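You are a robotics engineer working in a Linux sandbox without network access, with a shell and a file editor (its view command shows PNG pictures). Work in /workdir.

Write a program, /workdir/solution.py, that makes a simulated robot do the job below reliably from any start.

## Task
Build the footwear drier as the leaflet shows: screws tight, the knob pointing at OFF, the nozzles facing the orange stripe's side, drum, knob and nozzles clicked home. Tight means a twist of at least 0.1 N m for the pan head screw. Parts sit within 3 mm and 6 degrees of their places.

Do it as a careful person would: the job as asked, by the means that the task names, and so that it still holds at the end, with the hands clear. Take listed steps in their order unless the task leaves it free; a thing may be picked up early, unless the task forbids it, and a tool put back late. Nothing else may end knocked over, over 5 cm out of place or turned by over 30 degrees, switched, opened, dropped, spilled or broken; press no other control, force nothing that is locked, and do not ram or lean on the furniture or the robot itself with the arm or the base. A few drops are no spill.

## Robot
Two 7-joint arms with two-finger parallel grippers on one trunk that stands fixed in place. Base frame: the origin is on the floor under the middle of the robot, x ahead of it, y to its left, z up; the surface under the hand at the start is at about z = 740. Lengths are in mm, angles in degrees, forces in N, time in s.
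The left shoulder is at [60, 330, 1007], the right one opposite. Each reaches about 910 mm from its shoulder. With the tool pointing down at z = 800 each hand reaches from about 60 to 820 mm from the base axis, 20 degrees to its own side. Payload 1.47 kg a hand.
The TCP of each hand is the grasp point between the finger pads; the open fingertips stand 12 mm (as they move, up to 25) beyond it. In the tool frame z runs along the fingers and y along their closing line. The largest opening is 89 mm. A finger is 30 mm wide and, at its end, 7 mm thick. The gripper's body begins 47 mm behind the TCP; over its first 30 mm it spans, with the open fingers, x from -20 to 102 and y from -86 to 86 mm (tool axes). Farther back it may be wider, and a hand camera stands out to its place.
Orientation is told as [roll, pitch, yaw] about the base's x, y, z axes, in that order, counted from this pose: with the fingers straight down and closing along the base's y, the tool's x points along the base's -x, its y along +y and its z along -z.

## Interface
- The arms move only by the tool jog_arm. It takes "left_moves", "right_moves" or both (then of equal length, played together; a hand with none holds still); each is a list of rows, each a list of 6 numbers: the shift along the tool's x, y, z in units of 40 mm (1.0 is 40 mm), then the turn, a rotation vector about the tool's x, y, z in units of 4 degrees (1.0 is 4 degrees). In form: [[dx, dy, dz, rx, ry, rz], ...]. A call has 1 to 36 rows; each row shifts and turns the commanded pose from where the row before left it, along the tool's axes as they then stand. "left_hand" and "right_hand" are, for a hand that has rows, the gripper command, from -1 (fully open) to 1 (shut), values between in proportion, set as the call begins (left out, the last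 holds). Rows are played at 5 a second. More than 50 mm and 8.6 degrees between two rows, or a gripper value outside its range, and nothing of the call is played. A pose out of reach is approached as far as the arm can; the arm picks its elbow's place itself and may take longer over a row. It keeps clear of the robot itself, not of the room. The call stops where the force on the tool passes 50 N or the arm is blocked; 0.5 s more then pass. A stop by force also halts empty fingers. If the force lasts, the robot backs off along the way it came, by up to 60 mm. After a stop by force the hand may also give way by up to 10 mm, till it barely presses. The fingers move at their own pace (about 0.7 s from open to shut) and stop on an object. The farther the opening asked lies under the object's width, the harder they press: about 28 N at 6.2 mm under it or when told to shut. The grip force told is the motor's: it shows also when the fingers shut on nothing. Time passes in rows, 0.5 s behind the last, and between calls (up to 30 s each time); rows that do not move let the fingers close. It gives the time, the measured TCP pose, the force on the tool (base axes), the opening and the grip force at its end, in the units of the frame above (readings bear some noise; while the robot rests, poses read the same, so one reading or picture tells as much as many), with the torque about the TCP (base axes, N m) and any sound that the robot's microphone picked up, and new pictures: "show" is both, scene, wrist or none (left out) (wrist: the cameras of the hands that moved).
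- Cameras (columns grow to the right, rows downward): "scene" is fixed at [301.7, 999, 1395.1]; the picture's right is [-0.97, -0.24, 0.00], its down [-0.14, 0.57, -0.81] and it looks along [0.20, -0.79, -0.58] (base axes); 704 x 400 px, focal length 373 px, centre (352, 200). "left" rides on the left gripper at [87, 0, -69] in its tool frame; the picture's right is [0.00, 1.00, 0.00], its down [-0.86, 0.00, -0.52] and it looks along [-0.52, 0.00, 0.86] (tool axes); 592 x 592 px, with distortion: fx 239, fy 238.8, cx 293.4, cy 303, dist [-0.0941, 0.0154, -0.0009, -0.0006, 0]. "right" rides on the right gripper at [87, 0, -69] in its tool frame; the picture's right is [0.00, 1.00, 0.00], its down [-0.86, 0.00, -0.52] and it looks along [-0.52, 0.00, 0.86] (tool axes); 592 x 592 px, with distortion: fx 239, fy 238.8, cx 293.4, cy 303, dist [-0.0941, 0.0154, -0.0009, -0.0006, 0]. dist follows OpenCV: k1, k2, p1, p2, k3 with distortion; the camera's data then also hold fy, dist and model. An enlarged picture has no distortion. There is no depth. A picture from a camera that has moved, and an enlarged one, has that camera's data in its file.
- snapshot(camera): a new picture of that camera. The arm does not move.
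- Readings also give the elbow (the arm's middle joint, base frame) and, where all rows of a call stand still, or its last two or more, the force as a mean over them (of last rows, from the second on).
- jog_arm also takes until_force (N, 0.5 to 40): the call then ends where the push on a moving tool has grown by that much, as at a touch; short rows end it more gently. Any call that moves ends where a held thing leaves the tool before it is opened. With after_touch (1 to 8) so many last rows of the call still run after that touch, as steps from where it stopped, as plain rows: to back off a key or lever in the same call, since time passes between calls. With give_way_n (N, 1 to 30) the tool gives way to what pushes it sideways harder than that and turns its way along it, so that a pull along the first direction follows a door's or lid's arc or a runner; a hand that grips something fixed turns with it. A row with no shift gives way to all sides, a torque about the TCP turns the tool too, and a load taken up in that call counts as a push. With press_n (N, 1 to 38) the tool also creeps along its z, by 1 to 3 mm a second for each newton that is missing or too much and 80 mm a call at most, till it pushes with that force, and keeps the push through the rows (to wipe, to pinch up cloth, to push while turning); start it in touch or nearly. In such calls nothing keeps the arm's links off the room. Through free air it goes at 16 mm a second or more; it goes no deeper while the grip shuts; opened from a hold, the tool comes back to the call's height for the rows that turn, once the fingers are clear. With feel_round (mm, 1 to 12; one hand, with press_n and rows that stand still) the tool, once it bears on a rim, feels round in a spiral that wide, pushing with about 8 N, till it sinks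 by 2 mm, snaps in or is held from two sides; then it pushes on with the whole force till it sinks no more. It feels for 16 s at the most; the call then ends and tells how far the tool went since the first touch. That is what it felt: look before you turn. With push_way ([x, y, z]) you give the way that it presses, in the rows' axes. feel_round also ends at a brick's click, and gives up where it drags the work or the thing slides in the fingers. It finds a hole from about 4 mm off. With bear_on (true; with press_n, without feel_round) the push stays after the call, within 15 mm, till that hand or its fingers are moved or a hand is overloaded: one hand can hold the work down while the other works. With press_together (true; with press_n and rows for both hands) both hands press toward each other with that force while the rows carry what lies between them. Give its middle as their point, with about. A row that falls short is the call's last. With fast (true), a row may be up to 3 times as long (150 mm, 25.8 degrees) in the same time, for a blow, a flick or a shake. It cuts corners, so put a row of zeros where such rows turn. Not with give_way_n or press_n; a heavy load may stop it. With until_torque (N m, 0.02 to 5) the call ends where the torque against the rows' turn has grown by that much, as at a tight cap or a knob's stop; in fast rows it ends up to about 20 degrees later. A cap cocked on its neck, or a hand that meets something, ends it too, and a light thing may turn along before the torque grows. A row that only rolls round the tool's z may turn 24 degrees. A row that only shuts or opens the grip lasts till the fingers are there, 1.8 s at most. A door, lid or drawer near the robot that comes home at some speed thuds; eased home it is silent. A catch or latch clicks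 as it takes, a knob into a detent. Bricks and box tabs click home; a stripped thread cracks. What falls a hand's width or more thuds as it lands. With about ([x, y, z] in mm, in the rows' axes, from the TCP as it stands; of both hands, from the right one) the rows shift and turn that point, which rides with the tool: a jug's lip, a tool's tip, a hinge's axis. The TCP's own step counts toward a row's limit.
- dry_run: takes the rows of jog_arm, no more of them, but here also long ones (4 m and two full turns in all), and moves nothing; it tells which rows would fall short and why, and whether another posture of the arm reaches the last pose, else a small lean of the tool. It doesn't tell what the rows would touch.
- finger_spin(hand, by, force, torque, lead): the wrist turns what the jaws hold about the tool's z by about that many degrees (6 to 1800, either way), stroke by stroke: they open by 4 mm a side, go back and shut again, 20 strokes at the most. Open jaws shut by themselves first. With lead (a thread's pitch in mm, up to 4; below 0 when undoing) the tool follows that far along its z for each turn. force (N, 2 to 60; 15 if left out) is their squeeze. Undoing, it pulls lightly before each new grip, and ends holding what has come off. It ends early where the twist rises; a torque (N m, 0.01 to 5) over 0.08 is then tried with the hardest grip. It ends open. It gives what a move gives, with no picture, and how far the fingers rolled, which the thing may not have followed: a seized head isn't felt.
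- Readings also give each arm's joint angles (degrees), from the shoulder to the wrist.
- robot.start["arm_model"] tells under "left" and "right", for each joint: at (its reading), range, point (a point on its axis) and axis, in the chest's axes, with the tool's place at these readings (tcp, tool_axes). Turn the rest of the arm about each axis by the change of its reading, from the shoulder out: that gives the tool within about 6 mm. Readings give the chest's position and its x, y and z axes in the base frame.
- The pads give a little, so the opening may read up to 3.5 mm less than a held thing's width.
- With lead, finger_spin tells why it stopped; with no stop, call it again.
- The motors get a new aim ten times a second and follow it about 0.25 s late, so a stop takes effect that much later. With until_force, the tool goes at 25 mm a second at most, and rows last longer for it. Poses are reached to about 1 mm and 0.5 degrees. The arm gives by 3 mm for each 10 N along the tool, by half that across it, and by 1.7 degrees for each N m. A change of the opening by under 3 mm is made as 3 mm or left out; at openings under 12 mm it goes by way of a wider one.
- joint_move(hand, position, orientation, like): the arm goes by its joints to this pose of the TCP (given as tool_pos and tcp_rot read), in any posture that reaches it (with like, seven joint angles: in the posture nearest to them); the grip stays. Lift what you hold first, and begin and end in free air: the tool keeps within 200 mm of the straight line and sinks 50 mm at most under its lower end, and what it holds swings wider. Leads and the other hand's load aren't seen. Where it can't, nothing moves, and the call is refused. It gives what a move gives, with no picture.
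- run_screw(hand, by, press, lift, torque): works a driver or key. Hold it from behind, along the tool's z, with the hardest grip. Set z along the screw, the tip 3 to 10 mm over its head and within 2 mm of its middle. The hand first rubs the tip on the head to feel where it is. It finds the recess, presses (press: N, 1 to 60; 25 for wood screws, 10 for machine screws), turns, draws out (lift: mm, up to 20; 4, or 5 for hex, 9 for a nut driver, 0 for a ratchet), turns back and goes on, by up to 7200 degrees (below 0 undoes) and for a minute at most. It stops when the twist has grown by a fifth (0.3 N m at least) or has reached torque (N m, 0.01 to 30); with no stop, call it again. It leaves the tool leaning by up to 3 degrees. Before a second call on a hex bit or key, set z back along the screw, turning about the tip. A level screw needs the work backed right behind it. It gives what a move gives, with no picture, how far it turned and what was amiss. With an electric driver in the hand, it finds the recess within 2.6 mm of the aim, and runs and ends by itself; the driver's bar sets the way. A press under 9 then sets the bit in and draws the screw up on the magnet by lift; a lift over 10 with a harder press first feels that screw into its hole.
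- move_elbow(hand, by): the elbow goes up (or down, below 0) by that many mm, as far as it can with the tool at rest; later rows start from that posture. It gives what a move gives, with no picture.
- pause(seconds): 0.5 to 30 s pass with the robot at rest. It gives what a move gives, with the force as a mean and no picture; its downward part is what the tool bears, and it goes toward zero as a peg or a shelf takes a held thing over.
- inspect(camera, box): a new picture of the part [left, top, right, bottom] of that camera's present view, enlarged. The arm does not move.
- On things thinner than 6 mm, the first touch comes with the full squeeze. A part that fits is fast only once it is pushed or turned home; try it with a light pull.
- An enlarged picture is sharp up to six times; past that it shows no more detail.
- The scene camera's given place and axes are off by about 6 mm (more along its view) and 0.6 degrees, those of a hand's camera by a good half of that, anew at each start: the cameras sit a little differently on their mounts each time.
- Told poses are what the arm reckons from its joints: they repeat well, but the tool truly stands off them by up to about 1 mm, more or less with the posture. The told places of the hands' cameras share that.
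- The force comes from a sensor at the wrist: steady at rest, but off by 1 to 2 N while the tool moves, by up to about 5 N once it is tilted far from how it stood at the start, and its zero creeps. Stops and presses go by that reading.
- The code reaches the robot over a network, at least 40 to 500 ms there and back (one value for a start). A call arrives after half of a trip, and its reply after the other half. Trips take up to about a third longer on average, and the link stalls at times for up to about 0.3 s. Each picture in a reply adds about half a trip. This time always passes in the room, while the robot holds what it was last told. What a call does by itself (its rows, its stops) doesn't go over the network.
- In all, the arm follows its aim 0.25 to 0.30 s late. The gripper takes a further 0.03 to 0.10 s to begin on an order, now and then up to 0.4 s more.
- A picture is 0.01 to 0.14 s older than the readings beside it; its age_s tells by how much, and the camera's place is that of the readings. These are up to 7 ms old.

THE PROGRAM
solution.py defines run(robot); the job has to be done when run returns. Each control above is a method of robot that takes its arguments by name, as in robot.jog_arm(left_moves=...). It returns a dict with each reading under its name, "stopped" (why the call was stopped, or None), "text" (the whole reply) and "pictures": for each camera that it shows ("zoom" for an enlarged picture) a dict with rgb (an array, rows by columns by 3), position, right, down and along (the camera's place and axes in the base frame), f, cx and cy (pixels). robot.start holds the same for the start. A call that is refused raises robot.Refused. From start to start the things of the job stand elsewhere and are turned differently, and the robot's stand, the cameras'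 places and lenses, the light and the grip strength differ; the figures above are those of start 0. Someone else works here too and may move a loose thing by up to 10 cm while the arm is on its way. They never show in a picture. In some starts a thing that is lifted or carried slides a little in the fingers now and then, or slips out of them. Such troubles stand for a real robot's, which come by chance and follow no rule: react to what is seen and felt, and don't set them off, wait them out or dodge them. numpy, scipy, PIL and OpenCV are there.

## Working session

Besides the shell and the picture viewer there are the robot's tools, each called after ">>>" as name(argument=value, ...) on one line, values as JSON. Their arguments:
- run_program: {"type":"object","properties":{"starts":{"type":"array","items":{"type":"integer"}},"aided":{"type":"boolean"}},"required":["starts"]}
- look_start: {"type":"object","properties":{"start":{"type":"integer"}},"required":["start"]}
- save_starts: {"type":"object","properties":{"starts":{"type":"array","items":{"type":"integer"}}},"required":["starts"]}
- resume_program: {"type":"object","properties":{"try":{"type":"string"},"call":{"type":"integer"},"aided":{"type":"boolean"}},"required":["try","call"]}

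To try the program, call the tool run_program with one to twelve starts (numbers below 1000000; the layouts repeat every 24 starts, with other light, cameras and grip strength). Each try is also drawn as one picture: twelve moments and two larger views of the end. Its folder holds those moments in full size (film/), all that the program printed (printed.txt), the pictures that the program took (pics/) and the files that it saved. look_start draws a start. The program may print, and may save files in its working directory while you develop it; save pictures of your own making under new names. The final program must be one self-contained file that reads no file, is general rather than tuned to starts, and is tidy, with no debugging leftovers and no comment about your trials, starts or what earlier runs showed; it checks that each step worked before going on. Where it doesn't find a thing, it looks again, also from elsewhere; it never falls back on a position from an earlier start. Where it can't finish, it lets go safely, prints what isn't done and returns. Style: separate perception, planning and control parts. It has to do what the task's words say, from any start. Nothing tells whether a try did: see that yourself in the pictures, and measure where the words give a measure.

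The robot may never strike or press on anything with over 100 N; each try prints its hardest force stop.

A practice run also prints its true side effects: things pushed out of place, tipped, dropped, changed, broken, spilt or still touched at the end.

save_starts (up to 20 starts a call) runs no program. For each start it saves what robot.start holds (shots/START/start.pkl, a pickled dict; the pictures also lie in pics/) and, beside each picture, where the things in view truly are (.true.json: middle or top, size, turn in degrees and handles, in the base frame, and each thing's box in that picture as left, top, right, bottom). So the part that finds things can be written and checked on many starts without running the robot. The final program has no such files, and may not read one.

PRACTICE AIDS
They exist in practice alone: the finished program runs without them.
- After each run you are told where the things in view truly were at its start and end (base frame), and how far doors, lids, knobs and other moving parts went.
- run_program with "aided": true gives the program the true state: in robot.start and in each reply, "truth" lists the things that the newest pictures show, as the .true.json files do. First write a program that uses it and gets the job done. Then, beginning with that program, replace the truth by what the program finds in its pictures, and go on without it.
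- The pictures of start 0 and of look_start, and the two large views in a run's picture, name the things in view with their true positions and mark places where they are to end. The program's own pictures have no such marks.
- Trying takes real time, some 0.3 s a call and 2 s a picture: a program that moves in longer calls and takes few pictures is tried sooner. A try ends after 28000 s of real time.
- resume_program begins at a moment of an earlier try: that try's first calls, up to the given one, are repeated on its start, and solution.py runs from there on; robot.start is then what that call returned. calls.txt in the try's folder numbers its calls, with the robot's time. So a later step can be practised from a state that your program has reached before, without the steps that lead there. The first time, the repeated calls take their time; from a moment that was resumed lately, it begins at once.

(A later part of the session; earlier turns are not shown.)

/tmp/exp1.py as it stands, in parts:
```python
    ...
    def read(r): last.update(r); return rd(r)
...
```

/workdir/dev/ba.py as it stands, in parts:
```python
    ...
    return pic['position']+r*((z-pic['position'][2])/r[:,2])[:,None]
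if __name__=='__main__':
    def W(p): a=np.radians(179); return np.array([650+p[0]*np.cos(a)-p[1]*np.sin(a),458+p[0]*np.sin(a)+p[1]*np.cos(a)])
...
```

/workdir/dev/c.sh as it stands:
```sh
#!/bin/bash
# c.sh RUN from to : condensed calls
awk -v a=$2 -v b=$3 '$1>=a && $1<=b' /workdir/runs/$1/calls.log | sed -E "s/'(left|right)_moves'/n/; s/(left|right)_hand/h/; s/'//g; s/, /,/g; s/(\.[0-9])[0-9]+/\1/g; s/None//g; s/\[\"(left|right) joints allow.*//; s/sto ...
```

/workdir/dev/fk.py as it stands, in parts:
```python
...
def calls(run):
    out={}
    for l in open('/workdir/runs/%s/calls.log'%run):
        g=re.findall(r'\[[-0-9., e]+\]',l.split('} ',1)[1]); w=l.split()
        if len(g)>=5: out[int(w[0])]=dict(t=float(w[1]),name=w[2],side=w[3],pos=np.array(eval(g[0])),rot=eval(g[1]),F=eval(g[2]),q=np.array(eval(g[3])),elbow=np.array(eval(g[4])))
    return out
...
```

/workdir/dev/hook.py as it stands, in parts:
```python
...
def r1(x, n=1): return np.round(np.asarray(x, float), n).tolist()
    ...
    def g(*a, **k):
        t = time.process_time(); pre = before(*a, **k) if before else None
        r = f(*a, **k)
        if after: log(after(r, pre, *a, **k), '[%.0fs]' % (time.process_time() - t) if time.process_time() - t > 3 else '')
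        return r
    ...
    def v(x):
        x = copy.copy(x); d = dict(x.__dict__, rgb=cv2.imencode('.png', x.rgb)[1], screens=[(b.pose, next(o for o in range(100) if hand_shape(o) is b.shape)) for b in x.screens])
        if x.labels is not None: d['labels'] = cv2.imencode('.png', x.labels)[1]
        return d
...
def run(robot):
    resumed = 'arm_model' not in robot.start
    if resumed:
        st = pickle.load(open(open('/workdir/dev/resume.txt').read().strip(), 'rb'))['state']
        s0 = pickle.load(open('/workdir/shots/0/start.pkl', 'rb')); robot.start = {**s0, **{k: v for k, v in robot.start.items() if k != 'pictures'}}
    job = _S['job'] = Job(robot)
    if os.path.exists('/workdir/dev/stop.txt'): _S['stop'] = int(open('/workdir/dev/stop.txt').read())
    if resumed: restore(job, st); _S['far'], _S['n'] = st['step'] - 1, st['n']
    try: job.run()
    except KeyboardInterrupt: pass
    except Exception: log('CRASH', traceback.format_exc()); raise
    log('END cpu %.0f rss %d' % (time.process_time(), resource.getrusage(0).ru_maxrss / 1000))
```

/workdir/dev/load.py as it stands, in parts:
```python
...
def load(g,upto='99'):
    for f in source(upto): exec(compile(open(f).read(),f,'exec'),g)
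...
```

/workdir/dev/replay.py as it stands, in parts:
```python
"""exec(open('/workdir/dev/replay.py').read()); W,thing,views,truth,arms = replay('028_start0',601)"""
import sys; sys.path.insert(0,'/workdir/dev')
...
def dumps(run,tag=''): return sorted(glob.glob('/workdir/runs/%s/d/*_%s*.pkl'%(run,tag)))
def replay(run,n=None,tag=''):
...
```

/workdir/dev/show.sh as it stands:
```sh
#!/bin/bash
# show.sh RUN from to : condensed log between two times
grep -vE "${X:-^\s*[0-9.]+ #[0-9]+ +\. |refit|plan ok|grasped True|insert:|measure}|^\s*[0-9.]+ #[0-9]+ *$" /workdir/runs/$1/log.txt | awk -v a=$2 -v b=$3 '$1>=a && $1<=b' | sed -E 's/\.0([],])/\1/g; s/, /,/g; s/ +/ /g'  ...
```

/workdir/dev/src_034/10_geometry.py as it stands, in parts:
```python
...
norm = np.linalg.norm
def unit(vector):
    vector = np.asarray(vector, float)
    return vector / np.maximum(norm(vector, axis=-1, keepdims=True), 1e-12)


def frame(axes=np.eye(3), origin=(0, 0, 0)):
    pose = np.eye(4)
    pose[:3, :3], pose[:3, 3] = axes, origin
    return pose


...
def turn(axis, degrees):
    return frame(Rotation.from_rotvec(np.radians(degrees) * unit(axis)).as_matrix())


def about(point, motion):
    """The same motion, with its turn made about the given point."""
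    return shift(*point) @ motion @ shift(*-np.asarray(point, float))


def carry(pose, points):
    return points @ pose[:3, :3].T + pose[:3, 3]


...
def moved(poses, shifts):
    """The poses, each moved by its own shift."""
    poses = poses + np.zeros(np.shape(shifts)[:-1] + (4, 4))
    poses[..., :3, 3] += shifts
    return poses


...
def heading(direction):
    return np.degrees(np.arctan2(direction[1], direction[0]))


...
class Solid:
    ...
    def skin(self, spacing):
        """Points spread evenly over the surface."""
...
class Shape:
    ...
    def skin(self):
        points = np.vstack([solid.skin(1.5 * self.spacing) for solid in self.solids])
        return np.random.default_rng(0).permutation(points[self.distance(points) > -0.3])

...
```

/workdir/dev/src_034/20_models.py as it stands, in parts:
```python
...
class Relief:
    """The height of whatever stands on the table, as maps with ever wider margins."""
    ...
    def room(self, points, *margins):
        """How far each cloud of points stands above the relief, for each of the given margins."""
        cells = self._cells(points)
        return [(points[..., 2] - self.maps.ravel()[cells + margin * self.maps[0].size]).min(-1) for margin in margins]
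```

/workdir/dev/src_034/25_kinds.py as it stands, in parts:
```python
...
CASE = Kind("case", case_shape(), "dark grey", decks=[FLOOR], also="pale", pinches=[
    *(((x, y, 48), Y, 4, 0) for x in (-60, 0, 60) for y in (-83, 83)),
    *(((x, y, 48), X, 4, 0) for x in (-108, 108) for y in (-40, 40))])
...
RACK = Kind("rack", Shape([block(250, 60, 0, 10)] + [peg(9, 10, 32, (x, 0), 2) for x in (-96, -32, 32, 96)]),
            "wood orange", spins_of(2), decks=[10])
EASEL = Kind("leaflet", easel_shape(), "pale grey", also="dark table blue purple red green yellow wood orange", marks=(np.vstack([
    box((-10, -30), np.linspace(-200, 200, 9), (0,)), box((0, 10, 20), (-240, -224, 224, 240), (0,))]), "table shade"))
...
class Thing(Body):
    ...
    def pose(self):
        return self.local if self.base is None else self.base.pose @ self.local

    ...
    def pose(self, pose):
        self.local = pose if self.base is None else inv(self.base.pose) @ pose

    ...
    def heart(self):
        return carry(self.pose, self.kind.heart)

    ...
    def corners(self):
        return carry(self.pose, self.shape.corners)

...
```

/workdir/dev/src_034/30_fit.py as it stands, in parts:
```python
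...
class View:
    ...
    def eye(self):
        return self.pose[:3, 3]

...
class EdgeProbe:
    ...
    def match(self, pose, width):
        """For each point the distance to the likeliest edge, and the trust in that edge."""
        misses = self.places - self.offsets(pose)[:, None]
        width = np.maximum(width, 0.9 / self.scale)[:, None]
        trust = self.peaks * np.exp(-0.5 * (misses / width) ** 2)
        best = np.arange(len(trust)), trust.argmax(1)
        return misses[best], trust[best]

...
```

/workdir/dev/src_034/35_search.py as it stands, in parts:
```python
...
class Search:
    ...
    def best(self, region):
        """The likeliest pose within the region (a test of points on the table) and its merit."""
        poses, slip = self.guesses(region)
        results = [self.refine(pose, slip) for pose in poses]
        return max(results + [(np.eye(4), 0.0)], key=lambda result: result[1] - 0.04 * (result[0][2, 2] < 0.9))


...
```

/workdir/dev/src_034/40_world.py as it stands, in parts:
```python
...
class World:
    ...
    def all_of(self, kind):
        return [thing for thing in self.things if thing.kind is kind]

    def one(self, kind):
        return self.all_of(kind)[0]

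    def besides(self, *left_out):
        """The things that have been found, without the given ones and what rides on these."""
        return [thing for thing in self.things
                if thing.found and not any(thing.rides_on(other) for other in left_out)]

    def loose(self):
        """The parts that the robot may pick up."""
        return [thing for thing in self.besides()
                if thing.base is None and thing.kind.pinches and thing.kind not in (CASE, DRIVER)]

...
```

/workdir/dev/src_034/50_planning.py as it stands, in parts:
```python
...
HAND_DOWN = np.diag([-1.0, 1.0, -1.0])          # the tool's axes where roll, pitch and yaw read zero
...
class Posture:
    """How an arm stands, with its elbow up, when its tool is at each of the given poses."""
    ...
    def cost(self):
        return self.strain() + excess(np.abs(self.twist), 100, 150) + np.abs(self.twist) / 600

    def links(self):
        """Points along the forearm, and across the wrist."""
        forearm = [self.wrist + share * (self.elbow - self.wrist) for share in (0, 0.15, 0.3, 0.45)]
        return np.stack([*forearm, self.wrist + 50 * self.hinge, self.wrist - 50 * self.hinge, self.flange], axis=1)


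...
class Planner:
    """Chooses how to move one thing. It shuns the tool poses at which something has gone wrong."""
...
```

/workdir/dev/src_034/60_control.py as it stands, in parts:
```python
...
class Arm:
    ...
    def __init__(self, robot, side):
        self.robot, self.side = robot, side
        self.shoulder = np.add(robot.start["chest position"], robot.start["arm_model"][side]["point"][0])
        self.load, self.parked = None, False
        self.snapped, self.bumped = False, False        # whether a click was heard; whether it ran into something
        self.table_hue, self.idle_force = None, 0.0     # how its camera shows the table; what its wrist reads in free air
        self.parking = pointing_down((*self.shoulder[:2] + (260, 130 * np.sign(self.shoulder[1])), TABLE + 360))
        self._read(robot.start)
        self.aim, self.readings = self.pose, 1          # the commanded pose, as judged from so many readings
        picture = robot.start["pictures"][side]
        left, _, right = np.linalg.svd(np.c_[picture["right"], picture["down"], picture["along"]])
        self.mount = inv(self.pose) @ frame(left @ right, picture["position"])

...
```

```bash
cd /workdir; for d in runs/03[124]_start*; do n=$(grep -c "leant\|struck\|rammed" $d/calls.log); [ $n -gt 0 ] && echo "$d $n: $(grep -m1 -o '^[0-9]* [0-9.]* .*leant[^,]*, [^,]*' $d/calls.log | sed -E 's/\{.*\[.(the)/ \1/' | cut -c1-120)"; done; cat runs/034*/calls.log | grep -o "\['[a-z].*" | sed -E 's/[0-9.]+/N/g' | tr "'" '\n' | sort | uniq -c | sort -rn | head -20 | cut -c1-200; J=1 W=260 dev/c.sh 034_start0 723 730; sed -n '26,58p' dev/src/50_planning.py
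```

```text
runs/031_start5 2: 859 1825.3 jog_arm l {'left_moves': 12, 'until_force': 8} [658.5, -1.8, 794.5] [-7.9, 34.1, 84.6] [0.0, 0.0, -0.1] 67.3 
runs/031_start9 4: 997 1974.9 jog_arm l {'left_moves': 7, 'until_force': 6} [603.0, -112.6, 787.6] [1.5, -34.3, -107.0] [-1.6, 0.7, -1.0] 5
runs/034_start0 6: 726 1675.5 jog_arm l {'left_moves': 22} [482.8, -175.8, 846.0] [-0.6, 56.3, 59.1] [-0.7, -0.3, -1.8] 51.9 [-11.4, 75.8, 
    113 [
     78 ]
     77 hardest press of base, trunk or arm so far: N N
     32 s z of: [N, -N]"]
     24 left hand out of reach, approached as far as the arm can: row N (row N: the arm would meet the other arm; short by N mm and N degrees)
     24 , "left joints allow a turn about the tool
     11 , "right joints allow a turn about the tool
      7 right hand out of reach, approached as far as the arm can: row N (row N: the arm would meet the other arm; short by N mm and N degrees)
      4 right hand out of reach, approached as far as the arm can: row N (row N: joint N at its end (N is at the shoulder); short by N mm and N degrees)
      3 s z of: [N, N]"]
      2 the left forearm leant on something, up to N N
      2 , 
      1 right hand out of reach, approached as far as the arm can: row N
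723 1664.2 l {n: 1,h: 1.0} [535.9,-41.3,770.9] [5.5,-33.5,-174.8] [-0.8,0.4,-1.2] 51.9 [20.3,64.4,17.7,53.5,8.0,87.4,36.4] [322.8,216.0,1088.0] 
724 1665.3 l {n: 1} [535.6,-41.3,791.5] [5.6,-33.5,-174.8] [-0.5,-0.2,-1.1] 51.9 [20.1,62.5,17.9,53.7,8.3,89.0,36.9] [320.0,217.2,1097.9] 
725 1670.4 l {n: 22} [511.3,-104.4,805.2] [3.5,10.3,125.6] [-1.4,-0.4,-1.4] 51.9 [19.9,38.2,26.3,98.6,-16.3,38.0,-2.7] [256.9,234.0,1207.8] 
726 1675.5 l {n: 22} [482.8,-175.8,846.0] [-0.6,56.3,59.1] [-0.7,-0.3,-1.8] 51.9 [-11.4,75.8,70.8,88.7,-14.1,45.2,-82.9] [352.1,337.9,1062.0] 
727 1676.4 l {n: 1} [482.4,-175.8,845.3] [-0.7,56.5,59.1] [-0.9,-0.2,-2.0] 51.9 [-11.5,76.0,70.8,88.9,-14.1,44.9,-83.1] [353.0,339.1,1061.2] 
728 1677.3 l {n: 1} [483.4,-173.7,844.1] [-0.4,56.3,59.3] [-1.2,-0.1,-1.5] 51.9 [-11.6,75.9,70.6,88.6,-14.1,45.4,-83.1] [352.1,339.2,1061.1] 
729 1678.4 pause l {seconds: 0.5} [483.8,-173.0,843.1] [-0.3,56.3,59.5] [-1.0,-0.2,-1.5] 51.9 [-11.6,75.9,70.6,88.7,-14.1,45.3,-83.1] [353.0,339.9,1060.9] [the left forearm leant on something,up to 32 N,hardest press of base,trunk or arm so far: 32 N]
730 1679.6 pause l {seconds: 0.5} [483.7,-173.0,842.8] [-0.2,56.3,59.5] [-0.9,-0.1,-1.4] 51.9 [-11.6,76.0,70.5,88.7,-14.1,45.3,-83.1] [353.0,339.9,1060.9] [the left forearm leant on something,up to 31 N,hardest press of base,trunk or arm so far: 32 N]
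class Posture:
    """How an arm stands, with its elbow up, when its tool is at each of the given poses."""

    UPPER_ARM, FOREARM, KINK, WRIST, HAND = 298, 351, np.radians(12.7), 76, 247

    def __init__(self, shoulder, tools):
        along = tools[:, :3, 2]
        flange = tools[:, :3, 3] - self.HAND * along - shoulder
        forearm = unit(flange * (1, 1, 0))
        for _ in range(4):
            outward = unit(forearm - dots(forearm, along) * along)
            wrist = flange - self.WRIST * outward
            stretch = norm(wrist, axis=1, keepdims=True)
            way = wrist / stretch
            up = unit(Z - way[:, 2:] * way)
            ahead = (self.UPPER_ARM ** 2 - self.FOREARM ** 2 + stretch ** 2) / (2 * stretch)
            height = np.sqrt(np.maximum(self.UPPER_ARM ** 2 - ahead ** 2, 0))
            dip = np.arctan2(height, stretch - ahead) + self.KINK
            forearm = np.cos(dip) * way - np.sin(dip) * up
        under = -np.sin(dip) * way - np.cos(dip) * up
        self.wrist, self.elbow = shoulder + wrist, shoulder + ahead * way + height * up
        self.flange, self.hinge = shoulder + flange, np.cross(along, outward)
        self.stretch = stretch[:, 0]
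        self.bend = np.degrees(np.arccos(np.clip(dots(forearm, along), -1, 1)))[:, 0]
        self.roll = np.degrees(np.arctan2(np.abs(dots(np.cross(forearm, under), along)), dots(under, along)))[:, 0]
        self.twist = np.degrees(np.arctan2(dots(outward, tools[:, :3, 1]), dots(outward, tools[:, :3, 0])))[:, 0]

    def strain(self, lenient=0):
        """The cost of each posture, leaving out the twist of the last joint."""
        return (1.5 * excess(self.stretch, 570, 636 + 7 * lenient) + excess(-self.stretch, -300, -240 + 30 * lenient)
                + excess(-self.bend, -35, -12 + 6 * lenient) + excess(self.bend, 115, 140 + 10 * lenient)
                + excess(self.roll, 80, 115 + 15 * lenient))
```

```bash
cd /workdir; cat > /tmp/el.py <<'EOF'
exec(open('/workdir/dev/replay.py').read())
import re,ast
W,_,_,_,arms=replay(dumps('034_start0','step1')[0]); sh={a.side[0]:a.shoulder for a in arms}
rows=[]
for d in sorted(glob.glob('/workdir/runs/034_start*')):
    for l in open(d+'/calls.log'):
        m=re.match(r"(\d+) (\S+) (\w+) (\w) (\{.*?\}) (\[.*?\]) (\[.*?\]) (\[.*?\]) (\S+) (\[.*?\]) (\[.*?\])",l)
        if not m or m[3]!='jog_arm': continue
        p,r,j,e=[np.array(ast.literal_eval(m[i])) for i in (6,7,10,11)]; a=ast.literal_eval(m[5])
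        T=frame(Rotation.from_euler('xyz',r,degrees=True).as_matrix()@HAND_DOWN,p); P=Posture(sh[m[4]],T[None])
        way=unit(P.wrist[0]-sh[m[4]]); up=unit(Z-way[2]*way); side=np.cross(way,up); v=e-sh[m[4]]
        rows.append((np.degrees(np.arctan2(v@side,v@up)),P.elbow[0,2]-e[2],P.stretch[0],P.roll[0],max(a.get('left_moves',0),a.get('right_moves',0)),m[4]=='l',int(d.split('start')[1]),int(m[1]),p[2]))
R=np.array(rows); print(len(R))
for name,s in (('all',R[:,4]>0),('long',R[:,4]>12)):
    print(name,'swivel pct',r1(np.percentile(np.abs(R[s,0]),[50,80,90,95,99,100])),'sink',r1(np.percentile(R[s,1],[50,80,90,95,99,100])))
for lo,hi in ((0,20),(20,40),(40,60),(60,80),(80,130)):
    s=(R[:,3]>=lo)&(R[:,3]<hi); print('roll',lo,hi,s.sum(),'swivel',r1(np.percentile(np.abs(R[s,0]),[50,90,99,100])),'sink',r1(np.percentile(R[s,1],[50,90,99,100])))
print(r1(R[np.argsort(-R[:,1])[:14]],0))
EOF
python3 /tmp/el.py; grep -h "meet the other arm\|at its end" runs/034*/calls.log | awk '{print $1,$2,$4}' | head -3; grep -c "meet the other arm" runs/034*/calls.log
```

```text
6543
all swivel pct [5.6, 15.2, 20.0, 25.4, 49.0, 108.0] sink [1.3, 5.9, 9.3, 15.2, 55.8, 228.0]
long swivel pct [6.0, 16.8, 25.1, 34.3, 68.5, 107.9] sink [1.4, 7.2, 16.0, 28.3, 94.7, 228.0]
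roll 0 20 5144 swivel [4.7, 18.0, 38.4, 108.0] sink [1.1, 8.0, 37.2, 200.7]
roll 20 40 676 swivel [12.6, 28.2, 84.2, 95.1] sink [4.2, 21.9, 154.8, 228.0]
roll 40 60 438 swivel [10.6, 25.4, 57.7, 85.8] sink [2.5, 12.1, 67.0, 151.3]
roll 60 80 244 swivel [13.7, 21.4, 73.7, 79.3] sink [4.4, 10.8, 114.3, 115.6]
roll 80 130 41 swivel [15.5, 19.9, 32.8, 40.1] sink [7.1, 12.5, 29.6, 39.4]
[[-95.0, 228.0, 434.0, 28.0, 24.0, 1.0, 17.0, 189.0, 1060.0], [-94.0, 226.0, 435.0, 28.0, 24.0, 1.0, 17.0, 107.0, 1058.0], [-94.0, 224.0, 434.0, 28.0, 1.0, 1.0, 17.0, 108.0, 1060.0], [108.0, 201.0, 403.0, 0.0, 1.0, 0.0, 15.0, 1836.0, 1100.0], [108.0, 201.0, 402.0, 0.0, 29.0, 0.0, 15.0, 1835.0, 1100.0], [91.0, 176.0, 547.0, 32.0, 12.0, 0.0, 15.0, 1829.0, 789.0], [89.0, 169.0, 548.0, 32.0, 3.0, 0.0, 15.0, 1831.0, 773.0], [89.0, 169.0, 548.0, 32.0, 32.0, 0.0, 15.0, 1830.0, 773.0], [88.0, 168.0, 548.0, 32.0, 3.0, 0.0, 15.0, 1832.0, 784.0], [86.0, 151.0, 559.0, 56.0, 24.0, 0.0, 18.0, 959.0, 845.0], [83.0, 150.0, 548.0, 31.0, 1.0, 0.0, 15.0, 1821.0, 842.0], [82.0, 148.0, 549.0, 31.0, 3.0, 0.0, 15.0, 1833.0, 814.0], [82.0, 146.0, 550.0, 31.0, 1.0, 0.0, 15.0, 1834.0, 833.0], [80.0, 143.0, 546.0, 31.0, 1.0, 0.0, 15.0, 1827.0, 831.0]]
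1826 3674.9 r
1828 3676.8 r
1829 3679.4 r
runs/034_start0/calls.log:0
runs/034_start12/calls.log:0
runs/034_start14/calls.log:0
runs/034_start15/calls.log:0
runs/034_start16/calls.log:0
runs/034_start17/calls.log:24
runs/034_start18/calls.log:0
runs/034_start19/calls.log:7
runs/034_start20/calls.log:0
runs/034_start21/calls.log:0
```

```bash
cd /workdir; cat > /tmp/el2.py <<'EOF'
exec(open('/workdir/dev/replay.py').read())
import re,ast
def pose_at(run,n):
    for l in open('/workdir/runs/%s/calls.log'%run):
        m=re.match(r"(\d+) (\S+) (\w+) (\w) (\{.*?\}) (\[.*?\]) (\[.*?\]) (\[.*?\]) (\S+) (\[.*?\]) (\[.*?\])",l)
        if m and int(m[1])==n:
            p,r,j,e=[np.array(ast.literal_eval(m[i])) for i in (6,7,10,11)]
            return frame(Rotation.from_euler('xyz',r,degrees=True).as_matrix()@HAND_DOWN,p),e,m[4]
if __name__=='__main__':
  for run,n in (('034_start0',726),('031_start5',859),('031_start9',997)):
    f=[f for f in dumps(run) if int(f.split('/')[-1][:4])<=n][-1]; W,t,v,truth,arms=replay(f); T,e,s=pose_at(run,n); P=Posture(arms[s=='r'].shoulder,T[None])
    print(run,'wrist',r1(P.wrist[0],0),'elbow plan',r1(P.elbow[0],0),'actual',e,'stretch',r1(P.stretch),'room',r1(Relief(W.besides(arms[0].load) if arms[0].load else W.besides()).room(P.links(),Relief.FOREARM)[0]))
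    for name,el in (('plan',P.elbow[0]),('actual',e)):
        pts=P.wrist[0]+np.linspace(0,1,21)[:,None]*(el-P.wrist[0]); best=[]
        for th in W.besides():
            d=norm(pts[:,None]-th.skin()[None,::3],axis=2).min(1); best.append((d.min().round(),th.kind.name,d.argmin()/20))
        print('  ',name,sorted(best)[:2])
EOF
python3 /tmp/el2.py; grep -n "leant" runs/031_start[59]/calls.log | sed -E 's/\{.*\[.(the)/ \1/' | cut -c1-200
```

```text
034_start0 wrist [520.0, 14.0, 1018.0] elbow plan [262.0, 191.0, 1177.0] actual [ 352.1  337.9 1062. ] stretch [558.0] room [161.0]
   plan [(np.float64(147.0), 'long pipe', np.float64(0.05)), (np.float64(225.0), 'short pipe', np.float64(0.0))]
   actual [(np.float64(114.0), 'long pipe', np.float64(0.25)), (np.float64(170.0), 'long pipe', np.float64(0.6))]
031_start5 wrist [564.0, 119.0, 1003.0] elbow plan [284.0, 236.0, 1179.0] actual [ 312.   312.1 1164.1] stretch [546.9] room [-9.0]
   plan [(np.float64(108.0), 'nozzle', np.float64(0.0)), (np.float64(125.0), 'long pipe', np.float64(0.0))]
   actual [(np.float64(108.0), 'nozzle', np.float64(0.05)), (np.float64(125.0), 'long pipe', np.float64(0.0))]
031_start9 wrist [562.0, 29.0, 1000.0] elbow plan [287.0, 194.0, 1143.0] actual [ 308.1  230.1 1139. ] stretch [585.6] room [-34.6]
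   plan [(np.float64(93.0), 'long pipe', np.float64(0.1)), (np.float64(154.0), 'nozzle', np.float64(0.0))]
   actual [(np.float64(90.0), 'long pipe', np.float64(0.1)), (np.float64(154.0), 'nozzle', np.float64(0.0))]
runs/031_start5/calls.log:668:859 1825.3 jog_arm l {'left_moves': 12, 'until_force': 8} [658.5, -1.8, 794.5] [-7.9, 34.1, 84.6] [0.0, 0.0, -0.1] 67.3 [-2.1, 49.3, 31.7, 91.2, 16.1, 29.2, -89.5] [312.0
runs/031_start5/calls.log:669:860 1826.2 jog_arm l {'left_moves': 1} [658.7, -1.4, 815.5] [-7.7, 34.1, 84.7] [0.0, -0.5, -0.2] 67.3 [-2.5, 46.9, 32.0, 91.5, 16.1, 31.1, -88.3] [305.0, 312.9, 1174.9] N
runs/031_start9/calls.log:795:997 1974.9 jog_arm l {'left_moves': 7, 'until_force': 6} [603.0, -112.6, 787.6] [1.5, -34.3, -107.0] [-1.6, 0.7, -1.0] 52.2 [18.4, 54.1, 18.8, 75.6, 25.6, 45.8, 84.9] [30
runs/031_start9/calls.log:796:998 1982.0 jog_arm l {'left_moves': 33, 'until_force': 3} [602.7, -116.4, 787.1] [2.7, -35.0, -107.9] [-1.7, 0.4, -1.0] 52.2 [18.3, 54.1, 19.3, 76.2, 26.3, 44.4, 83.7] [3
runs/031_start9/calls.log:797:999 1983.4 jog_arm l {'left_moves': 3, 'left_hand': -0.37387387387387383} [603.9, -116.1, 787.2] [2.9, -35.0, -108.0] [-1.9, 0.7, -0.7] 60.7 [18.3, 54.2, 19.3, 76.0, 26.3
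runs/031_start9/calls.log:798:1000 1984.4 jog_arm l {'left_moves': 2} [603.2, -114.9, 796.3] [2.7, -34.9, -107.9] [-1.7, 0.7, -0.6] 60.7 [18.2, 53.0, 19.2, 76.5, 26.3, 45.1, 84.1] [305.1, 231.0, 1144.
```

```bash
cd /workdir; cat > /tmp/el3.py <<'EOF'
exec(open('/tmp/el2.py').read().split("if __name__")[0])
M=pickle.load(open('/workdir/shots/0/start.pkl','rb')); chest=np.array(M['chest position'])
def fk(side,q):
    m=M['arm_model'][side]; T=np.eye(4); P=[];A=[]
    for at,p,a,x in zip(m['at'],m['point'],m['axis'],q):
        P.append(carry(T,np.array(p,float))+chest); A.append(T[:3,:3]@a); T=T@about(np.array(p,float),turn(unit(np.array(a,float)),x-at))
    return np.array(P),np.array(A),carry(T,np.array(m['tcp'],float))+chest
def joints(run,n):
    for l in open('/workdir/runs/%s/calls.log'%run):
        m=re.match(r"(\d+) (\S+) (\w+) (\w) (\{.*?\}) (\[.*?\]) (\[.*?\]) (\[.*?\]) (\S+) (\[.*?\]) (\[.*?\])",l)
        if m and int(m[1])==n: return ast.literal_eval(m[10])
if __name__=='__main__':
  for run,n in (('034_start0',726),('034_start0',729),('031_start5',859),('031_start9',997)):
    f=[f for f in dumps(run) if int(f.split('/')[-1][:4])<=n][-1]; W,t,v,truth,arms=replay(f); T,e,s=pose_at(run,n)
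    P,A,tcp=fk('left',joints(run,n)); print(run,n,'tcp',r1(tcp,0),r1(T[:3,3],0),'elbow',e); print('  pts',r1(P[3:],0)); print('  axes',r1(A[3:],2))
    print('  tall',[(th.kind.name,r1(carry(th.pose,th.kind.height*Z),0)) for th in W.besides() if th.corners()[:,2].max()>900])
EOF
python3 /tmp/el3.py; ls runs/034_start0/film | head -20
```

```text
034_start0 726 tcp [483.0, -176.0, 846.0] [483.0, -176.0, 846.0] elbow [ 352.1  337.9 1062. ]
  pts [[352.0, 338.0, 1062.0], [524.0, 45.0, 975.0], [524.0, 45.0, 975.0], [546.0, -68.0, 929.0]]
  axes [[0.16, 0.37, -0.92], [-0.29, 0.91, 0.31], [0.39, 0.41, -0.83], [0.42, 0.72, 0.55]]
  tall [('leaflet', [841.0, 178.0, 1015.0]), ('screwdriver', [496.0, 534.0, 956.0]), ('long pipe', [558.0, 156.0, 958.0]), ('long pipe', [551.0, 296.0, 958.0]), ('nozzle', [650.0, 300.0, 931.0])]
034_start0 729 tcp [484.0, -173.0, 844.0] [484.0, -173.0, 843.0] elbow [ 353.   339.9 1060.9]
  pts [[353.0, 339.0, 1062.0], [525.0, 47.0, 973.0], [525.0, 47.0, 973.0], [547.0, -65.0, 927.0]]
  axes [[0.16, 0.37, -0.91], [-0.29, 0.9, 0.32], [0.38, 0.41, -0.83], [0.42, 0.72, 0.55]]
  tall [('leaflet', [841.0, 178.0, 1015.0]), ('screwdriver', [496.0, 534.0, 956.0]), ('long pipe', [558.0, 156.0, 958.0]), ('long pipe', [551.0, 296.0, 958.0]), ('nozzle', [650.0, 300.0, 931.0])]
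031_start5 859 tcp [659.0, -2.0, 795.0] [658.0, -2.0, 794.0] elbow [ 312.   312.1 1164.1]
  pts [[312.0, 312.0, 1164.0], [563.0, 140.0, 988.0], [563.0, 140.0, 988.0], [646.0, 83.0, 918.0]]
  axes [[0.31, 0.86, -0.4], [-0.56, 0.51, 0.66], [0.09, 0.82, -0.56], [-0.08, 0.57, 0.82]]
  tall [('leaflet', [865.0, 284.0, 1013.0]), ('screwdriver', [555.0, 597.0, 956.0]), ('long pipe', [654.0, 209.0, 957.0]), ('long pipe', [654.0, 349.0, 957.0]), ('nozzle', [554.0, 208.0, 931.0]), ('nozzle', [554.0, 349.0, 931.0])]
031_start9 997 tcp [603.0, -112.0, 787.0] [603.0, -113.0, 788.0] elbow [ 308.1  230.1 1139. ]
  pts [[308.0, 230.0, 1139.0], [563.0, 39.0, 993.0], [563.0, 39.0, 993.0], [624.0, -30.0, 911.0]]
  axes [[0.48, 0.84, -0.26], [-0.6, 0.53, 0.6], [0.16, 0.81, -0.56], [0.14, 0.55, 0.83]]
  tall [('leaflet', [936.0, 174.0, 1014.0]), ('screwdriver', [573.0, 573.0, 956.0]), ('long pipe', [554.0, 129.0, 957.0]), ('long pipe', [523.0, 265.0, 957.0]), ('nozzle', [523.0, 265.0, 991.0]), ('nozzle', [651.0, 150.0, 931.0]), ('nozzle', [622.0, 287.0, 931.0])]
00_0s.png
01_53s.png
02_126s.png
03_204s.png
04_333s.png
05_523s.png
06_720s.png
07_1151s.png
08_1417s.png
09_1754s.png
10_2050s.png
11_2492s.png
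```

```bash
cd /workdir; N=22 W=150 dev/show.sh 034_start17 70 226; J=1 W=300 dev/c.sh 034_start17 68 80; echo; J=1 W=300 dev/c.sh 034_start19 266 274
```

```text
 75.1 #37 [5s]
 75.1 #37 discover; missing ['screw','screw'] [23s]
 75.1 #37 EXAMINE screw [496,545,745]
 122.0 #43 locate screw 0.71 at [496,543,745] d[0.3,-2.1,0.4,-15,-0.4,0] ERR[0.4,-1.6,0.5] tilt 79/79 
 122.0 #43 EXAMINE screw [390,117,753]
 140.4 #49 locate screw 0.00 at [390,117,753] d[0,0,0,-0,-0,-0] ERR[-104.3,-426.3,6.4] tilt 0/79 
 146.2 #52 STRAY pan head screw is [341,511,756] tilt 79 yaw 74.0 believed [494,541,744] loose
 146.2 #53 locate screw 0.00 at [390,117,753] d[0,0,0,-0,-0,-0] ERR[48.7,-394.3,-5.6] tilt 0/79 
 146.2 #53 EXAMINE screw [310,-471,745]
 157.2 #57 locate screw 0.00 at [310,-471,745] d[0,0,0,-0,-0,0] 
 176.9 #65 locate screw 0.21 at [310,-471,745] d[0,0,0,-0,-0,0] 
 176.9 #65 EXAMINE screw [312,-360,753]
 196.8 #74 locate screw 0.13 at [312,-360,753] d[0,0,0,0,0,0] 
 202.3 #77 TROUBLE the left arm fell 22 mm short (out of reach)
 202.3 #77 CHECK case
 210.6 #82 EXAMINE screw [312,-360,753]
 220.2 #88 locate screw 0.12 at [312,-360,753] d[0,0,0,0,0,0] 
 225.8 #91 TROUBLE the left arm fell 23 mm short (out of reach)
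 225.8 #91 CHECK case
68 192.7 l {n: 20,h: -1.0} [293.9,-331.0,822.4] [-0.4,15.0,120.2] [0.3,0.6,-0.7] 88.8 [47.7,50.0,33.4,79.6,-39.2,46.3,33.0] [208.9,124.0,1162.1] 
69 193.6 l {n: 1,h: -1.0} [291.1,-332.1,822.8] [0.2,15.1,119.8] [0.2,0.5,-0.3] 88.8 [47.5,50.0,33.8,79.7,-39.0,46.0,32.5] [208.9,124.0,1162.1] 
70 194.8 move_elbow l {hand: left,by: 18.8} [291.3,-331.5,822.7] [0.2,15.1,119.9] [0.3,0.4,0.0] 88.8 [58.7,45.6,17.1,81.3,-22.0,41.2,24.0] [173.9,113.0,1175.9] []
71 195.6 l {n: 1,until_force: 12} [290.9,-331.7,822.9] [0.2,15.1,119.8] [0.3,0.4,-0.4] 88.8 [58.6,45.6,17.2,81.2,-22.1,41.3,24.1] [173.9,113.0,1175.9] 
72 196.8 pause l {seconds: 0.5} [290.9,-331.7,822.8] [0.2,15.1,119.8] [0.3,0.5,-0.4] 88.8 [58.6,45.6,17.2,81.2,-22.1,41.3,24.1] [173.9,113.0,1175.9] []
75 200.6 l {n: 14,h: -1.0} [255.3,-324.0,841.5] [0.1,34.4,139.2] [0.2,0.5,-0.5] 88.8 [82.1,35.4,-7.6,99.3,-42.6,22.5,72.6] [96.0,121.0,1216.0] [left hand out of reach,approached as far as the arm can: row 11 (row 11: the arm would meet the other arm; short by 5.0 mm and 3.0 degrees),"left joints all
76 201.5 l {n: 3,h: -1.0} [255.3,-324.0,841.2] [0.1,34.4,139.2] [0.4,0.5,-0.4] 88.8 [82.0,35.4,-7.6,99.2,-42.6,22.5,72.6] [96.0,121.0,1216.0] [left hand out of reach,approached as far as the arm can: row 1 (row 1: the arm would meet the other arm; short by 7.0 mm and 5.0 degrees),"left joints allow 
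77 202.3 l {n: 3,h: -1.0} [255.3,-324.0,841.3] [0.1,34.4,139.2] [0.5,0.4,-0.5] 88.8 [82.0,35.4,-7.6,99.2,-42.6,22.5,72.6] [96.0,121.0,1216.0] [left hand out of reach,approached as far as the arm can: row 1 (row 1: the arm would meet the other arm; short by 7.0 mm and 5.0 degrees),"left joints allow 
78 208.6 l {n: 28,h: -1.0} [617.0,116.2,957.7] [0.3,14.8,150.4] [0.1,0.0,-0.6] 88.8 [23.0,14.5,-3.1,104.8,4.9,46.2,-12.5] [175.1,284.1,1277.2] 
79 209.4 l {n: 1,h: -1.0} [618.6,114.7,958.9] [-0.1,15.2,149.8] [0.2,0.3,-0.6] 88.8 [23.1,14.6,-3.0,104.6,4.5,45.9,-12.6] [176.2,284.0,1277.0] 
80 210.6 pause l {seconds: 0.5} [618.6,114.8,959.0] [-0.1,15.2,149.8] [0.3,0.2,-0.5] 88.8 [23.1,14.6,-3.0,104.6,4.5,45.9,-12.6] [176.2,284.0,1277.0] []

266 499.1 l {n: 3,h: -0.0} [542.6,207.6,822.7] [0.1,0.0,84.7] [-0.1,-0.2,-0.5] 47.7 [-3.7,17.8,18.5,120.9,-8.2,42.6,-75.2] [198.0,322.0,1270.8] 
267 500.3 l {n: 3} [542.3,207.9,832.0] [0.1,0.0,84.7] [0.1,-0.2,-0.3] 47.7 [-4.0,16.7,18.8,120.7,-7.6,43.9,-75.6] [193.0,322.1,1273.1] 
268 501.6 l {n: 3} [542.4,207.4,892.3] [0.1,0.1,84.7] [-0.1,-0.3,-0.9] 47.7 [-4.7,10.7,19.8,117.3,-4.5,52.7,-77.8] [164.0,321.1,1286.0] 
269 502.7 pause l {seconds: 0.5} [542.4,207.6,892.3] [0.1,0.0,84.7] [-0.1,-0.2,-0.7] 47.7 [-4.7,10.8,19.8,117.3,-4.5,52.8,-77.8] [164.0,321.1,1286.0] []
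272 510.2 l {n: 21} [320.8,460.6,1100.8] [-0.2,-0.2,180.0] [0.1,-0.1,-0.5] 47.7 [-30.4,-35.6,2.8,126.5,1.3,89.1,-28.2] [-49.1,262.9,1276.2] 
273 519.0 r {n: 36,h: 0.5} [382.8,196.3,856.8] [0.1,52.0,175.9] [-0.2,-0.2,-0.1] 18.9 [44.8,37.4,35.0,101.7,-83.3,70.7,126.6] [189.1,-159.0,1213.9] [right hand out of reach,approached as far as the arm can: row 34 (row 34: the arm would meet the other arm; short by 16.0 mm and 1.0 degrees),"right jo
274 525.3 r {n: 25,h: -1.0} [582.7,137.9,939.9] [-0.2,30.2,-89.8] [0.6,0.1,0.1] 88.8 [-8.3,60.6,72.2,78.9,-40.6,54.3,-33.8] [328.3,-318.8,1137.0] 
```

```bash
cd /workdir; cat > /tmp/w2.py <<'EOF'
exec(open('/workdir/dev/replay.py').read())
def why(W,t,arms):
    P=Planner(W,t,arms); g=P.grips
    for arm in arms:
        poses=P.starts; ups=poses[:,2,:3]
        slant,sink=ups@g.poses[:,:3,1].T,-ups@g.poses[:,:3,2].T
        for lim in (.42,.2,0.0):
            w,k=np.nonzero((np.abs(slant)<.2)&(sink>lim)); tools=poses[w]@g.poses[k]
            low=Posture(arm.shoulder,tools); hi=Posture(arm.shoulder,moved(tools,70*Z)); c=np.maximum(low.cost(),hi.cost())
            lk=P.around.room(low.links(),Relief.FOREARM)[0]>0; i=low.stretch.argmin()
            print(arm.side,lim,'cands',len(tools),'min stretch %.0f bend %.0f roll %.0f'%(low.stretch[i],low.bend[i],low.roll[i]),'posture ok',np.isfinite(c).sum(),'links ok',(np.isfinite(c)&lk).sum(),'picks',np.isfinite(P.picks[arm]).sum())
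if __name__=='__main__':
    W,t,v,truth,arms=replay('034_start16',690,'trouble'); t=[t for t in W.all_of(SHORT_PIPE) if t.base is None][0]
    print(r1(t.heart),[(o.kind.name,r1(o.heart,0)) for o in W.besides() if o.kind in (EASEL,RACK,CASE)],heading(W.one(EASEL).pose[:3,0])); why(W,t,arms)
    W,_,v,truth,arms=replay(dumps('034_start16','step1')[0]); t=max(W.all_of(SHORT_PIPE),key=lambda t:t.heart[0]); why(W,t,arms)
EOF
python3 /tmp/w2.py
```

```text
[900.4, 39.0, 790.6] [('leaflet', [958.0, 328.0, 876.0]), ('case', [584.0, 260.0, 759.0]), ('rack', [748.0, -77.0, 748.0])] -2.831623550538845
left 0.42 cands 19920 min stretch 641 bend 21 roll 15 posture ok 0 links ok 0 picks 0
left 0.2 cands 24528 min stretch 641 bend 21 roll 15 posture ok 0 links ok 0 picks 0
left 0.0 cands 31440 min stretch 627 bend 36 roll 165 posture ok 0 links ok 0 picks 0
right 0.42 cands 19920 min stretch 654 bend 14 roll 19 posture ok 0 links ok 0 picks 0
right 0.2 cands 24528 min stretch 654 bend 14 roll 19 posture ok 0 links ok 0 picks 0
right 0.0 cands 31440 min stretch 654 bend 14 roll 19 posture ok 0 links ok 0 picks 0
left 0.42 cands 19920 min stretch 641 bend 21 roll 16 posture ok 0 links ok 0 picks 0
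left 0.2 cands 24528 min stretch 641 bend 21 roll 16 posture ok 0 links ok 0 picks 0
left 0.0 cands 31440 min stretch 627 bend 36 roll 164 posture ok 0 links ok 0 picks 0
right 0.42 cands 19920 min stretch 655 bend 14 roll 18 posture ok 0 links ok 0 picks 0
right 0.2 cands 24528 min stretch 655 bend 14 roll 18 posture ok 0 links ok 0 picks 0
right 0.0 cands 31440 min stretch 655 bend 14 roll 18 posture ok 0 links ok 0 picks 0
```

View /workdir/runs/034_start16/film/11_2031s.png

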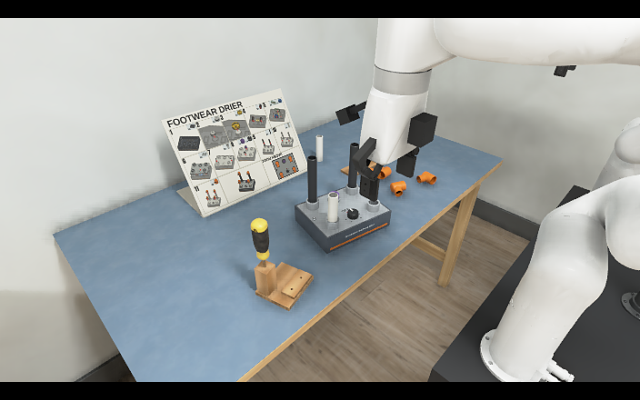

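```bash
cd /workdir; cat > /tmp/w3.py <<'EOF'
exec(open('/workdir/dev/replay.py').read())
seen=set()
for d in sorted(glob.glob('/workdir/runs/03[124]_start*'),reverse=True):
    run=d.split('/')[-1]; s=int(run.split('start')[1])
    if s in seen or not dumps(run,'step1.'[:5]): continue
    fs=[f for f in dumps(run,'step1') if f.endswith('step1.pkl')]
    if not fs: continue
    seen.add(s); W,_,v,truth,arms=replay(fs[0]); out=[]
    for t in W.loose():
        if min(norm((t.heart-a.shoulder)[:2]) for a in arms)<760: continue
        P=Planner(W,t,arms,ignored=[o for o in W.loose() if o is not t]); best=999
        for arm in arms:
            g=P.grips; ups=P.starts[:,2,:3]; slant,sink=ups@g.poses[:,:3,1].T,-ups@g.poses[:,:3,2].T
            w,k=np.nonzero((np.abs(slant)<.2)&(sink>.42)); tools=P.starts[w]@g.poses[k]; lo=Posture(arm.shoulder,tools); hi=Posture(arm.shoulder,moved(tools,70*Z))
            ok=(lo.bend>12)&(lo.roll<115); best=min(best,np.maximum(lo.stretch,hi.stretch)[ok].min())
        out.append('%s %s up%d str%.0f picks%s'%(t.kind.name,r1(t.heart[:2],0),t.pose[2,2]>.9,best,[int(np.isfinite(P.picks[a]).sum()) for a in arms]))
    print(s,out)
EOF
python3 /tmp/w3.py; python3 - <<'EOF'
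import json,glob,numpy as np
for s in (22,23):
    seen={}
    for f in glob.glob('/workdir/shots/%d/pics/*.true.json'%s):
        d=json.load(open(f)); d=d if isinstance(d,list) else d.get('things',d)
        for t in d:
            if 'centre' in t and min(np.hypot(t['centre'][0]-60,t['centre'][1]-y) for y in (330,-330))>760: seen[tuple(t['centre'])]=t['name']
    print(s,seen)
EOF
```

```text
21 ['short pipe [908.0, -208.0] up1 str615 picks[0, 400]', 'short pipe [815.0, -149.0] up1 str557 picks[0, 2971]']
20 ['long pipe [812.0, -79.0] up1 str563 picks[592, 2151]', 'long pipe [826.0, -141.0] up1 str560 picks[0, 2304]']
19 ['short pipe [847.0, -81.0] up1 str598 picks[0, 1468]']
18 ['long pipe [827.0, -132.0] up1 str568 picks[0, 2228]', 'long pipe [821.0, -196.0] up1 str551 picks[0, 2785]']
16 ['short pipe [901.0, 40.0] up1 str641 picks[0, 0]']
15 ['short pipe [852.0, 5.0] up0 str612 picks[26, 14]']
14 ['short pipe [891.0, -27.0] up1 str635 picks[0, 4]']
12 ['short pipe [874.0, -56.0] up1 str614 picks[0, 310]']
0 []
17 []
13 ['long pipe [771.0, -45.0] up1 str547 picks[1902, 3005]']
10 ['short pipe [832.0, -36.0] up1 str599 picks[420, 1318]']
9 ['long pipe [803.0, -133.0] up1 str550 picks[124, 3000]']
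8 []
7 ['plate [766.0, 622.0] up1 str555 picks[81, 0]', 'short pipe [842.0, -219.0] up1 str571 picks[0, 2499]']
6 ['short pipe [826.0, 112.0] up1 str575 picks[1494, 4]']
5 ['short pipe [861.0, -31.0] up1 str612 picks[16, 406]']
4 []
3 ['heater [828.0, -93.0] up1 str598 picks[0, 54]']
2 ['short pipe [810.0, 32.0] up1 str587 picks[1828, 1198]']
11 []
1 ['short pipe [785.0, -42.0] up1 str560 picks[1756, 2757]']
22 {}
23 {(808.0, -146.0, 760.0): 'heater block', (765.0, 28.0, 790.0): 'short pipe'}
```

```bash
cd /workdir; wc -l dev/src/*; ls runs 2>/dev/null | tail -5; ls
```

```text
   292 dev/src/10_geometry.py
   167 dev/src/20_models.py
   132 dev/src/25_kinds.py
   233 dev/src/30_fit.py
   486 dev/src/35_search.py
   296 dev/src/40_world.py
   461 dev/src/50_planning.py
   152 dev/src/60_control.py
   551 dev/src/65_skills.py
   216 dev/src/70_job.py
  2986 total
034_start17
034_start18
034_start19
034_start20
034_start21
__pycache__
data
dev
pics
runs
shots
solution.py
start0
```

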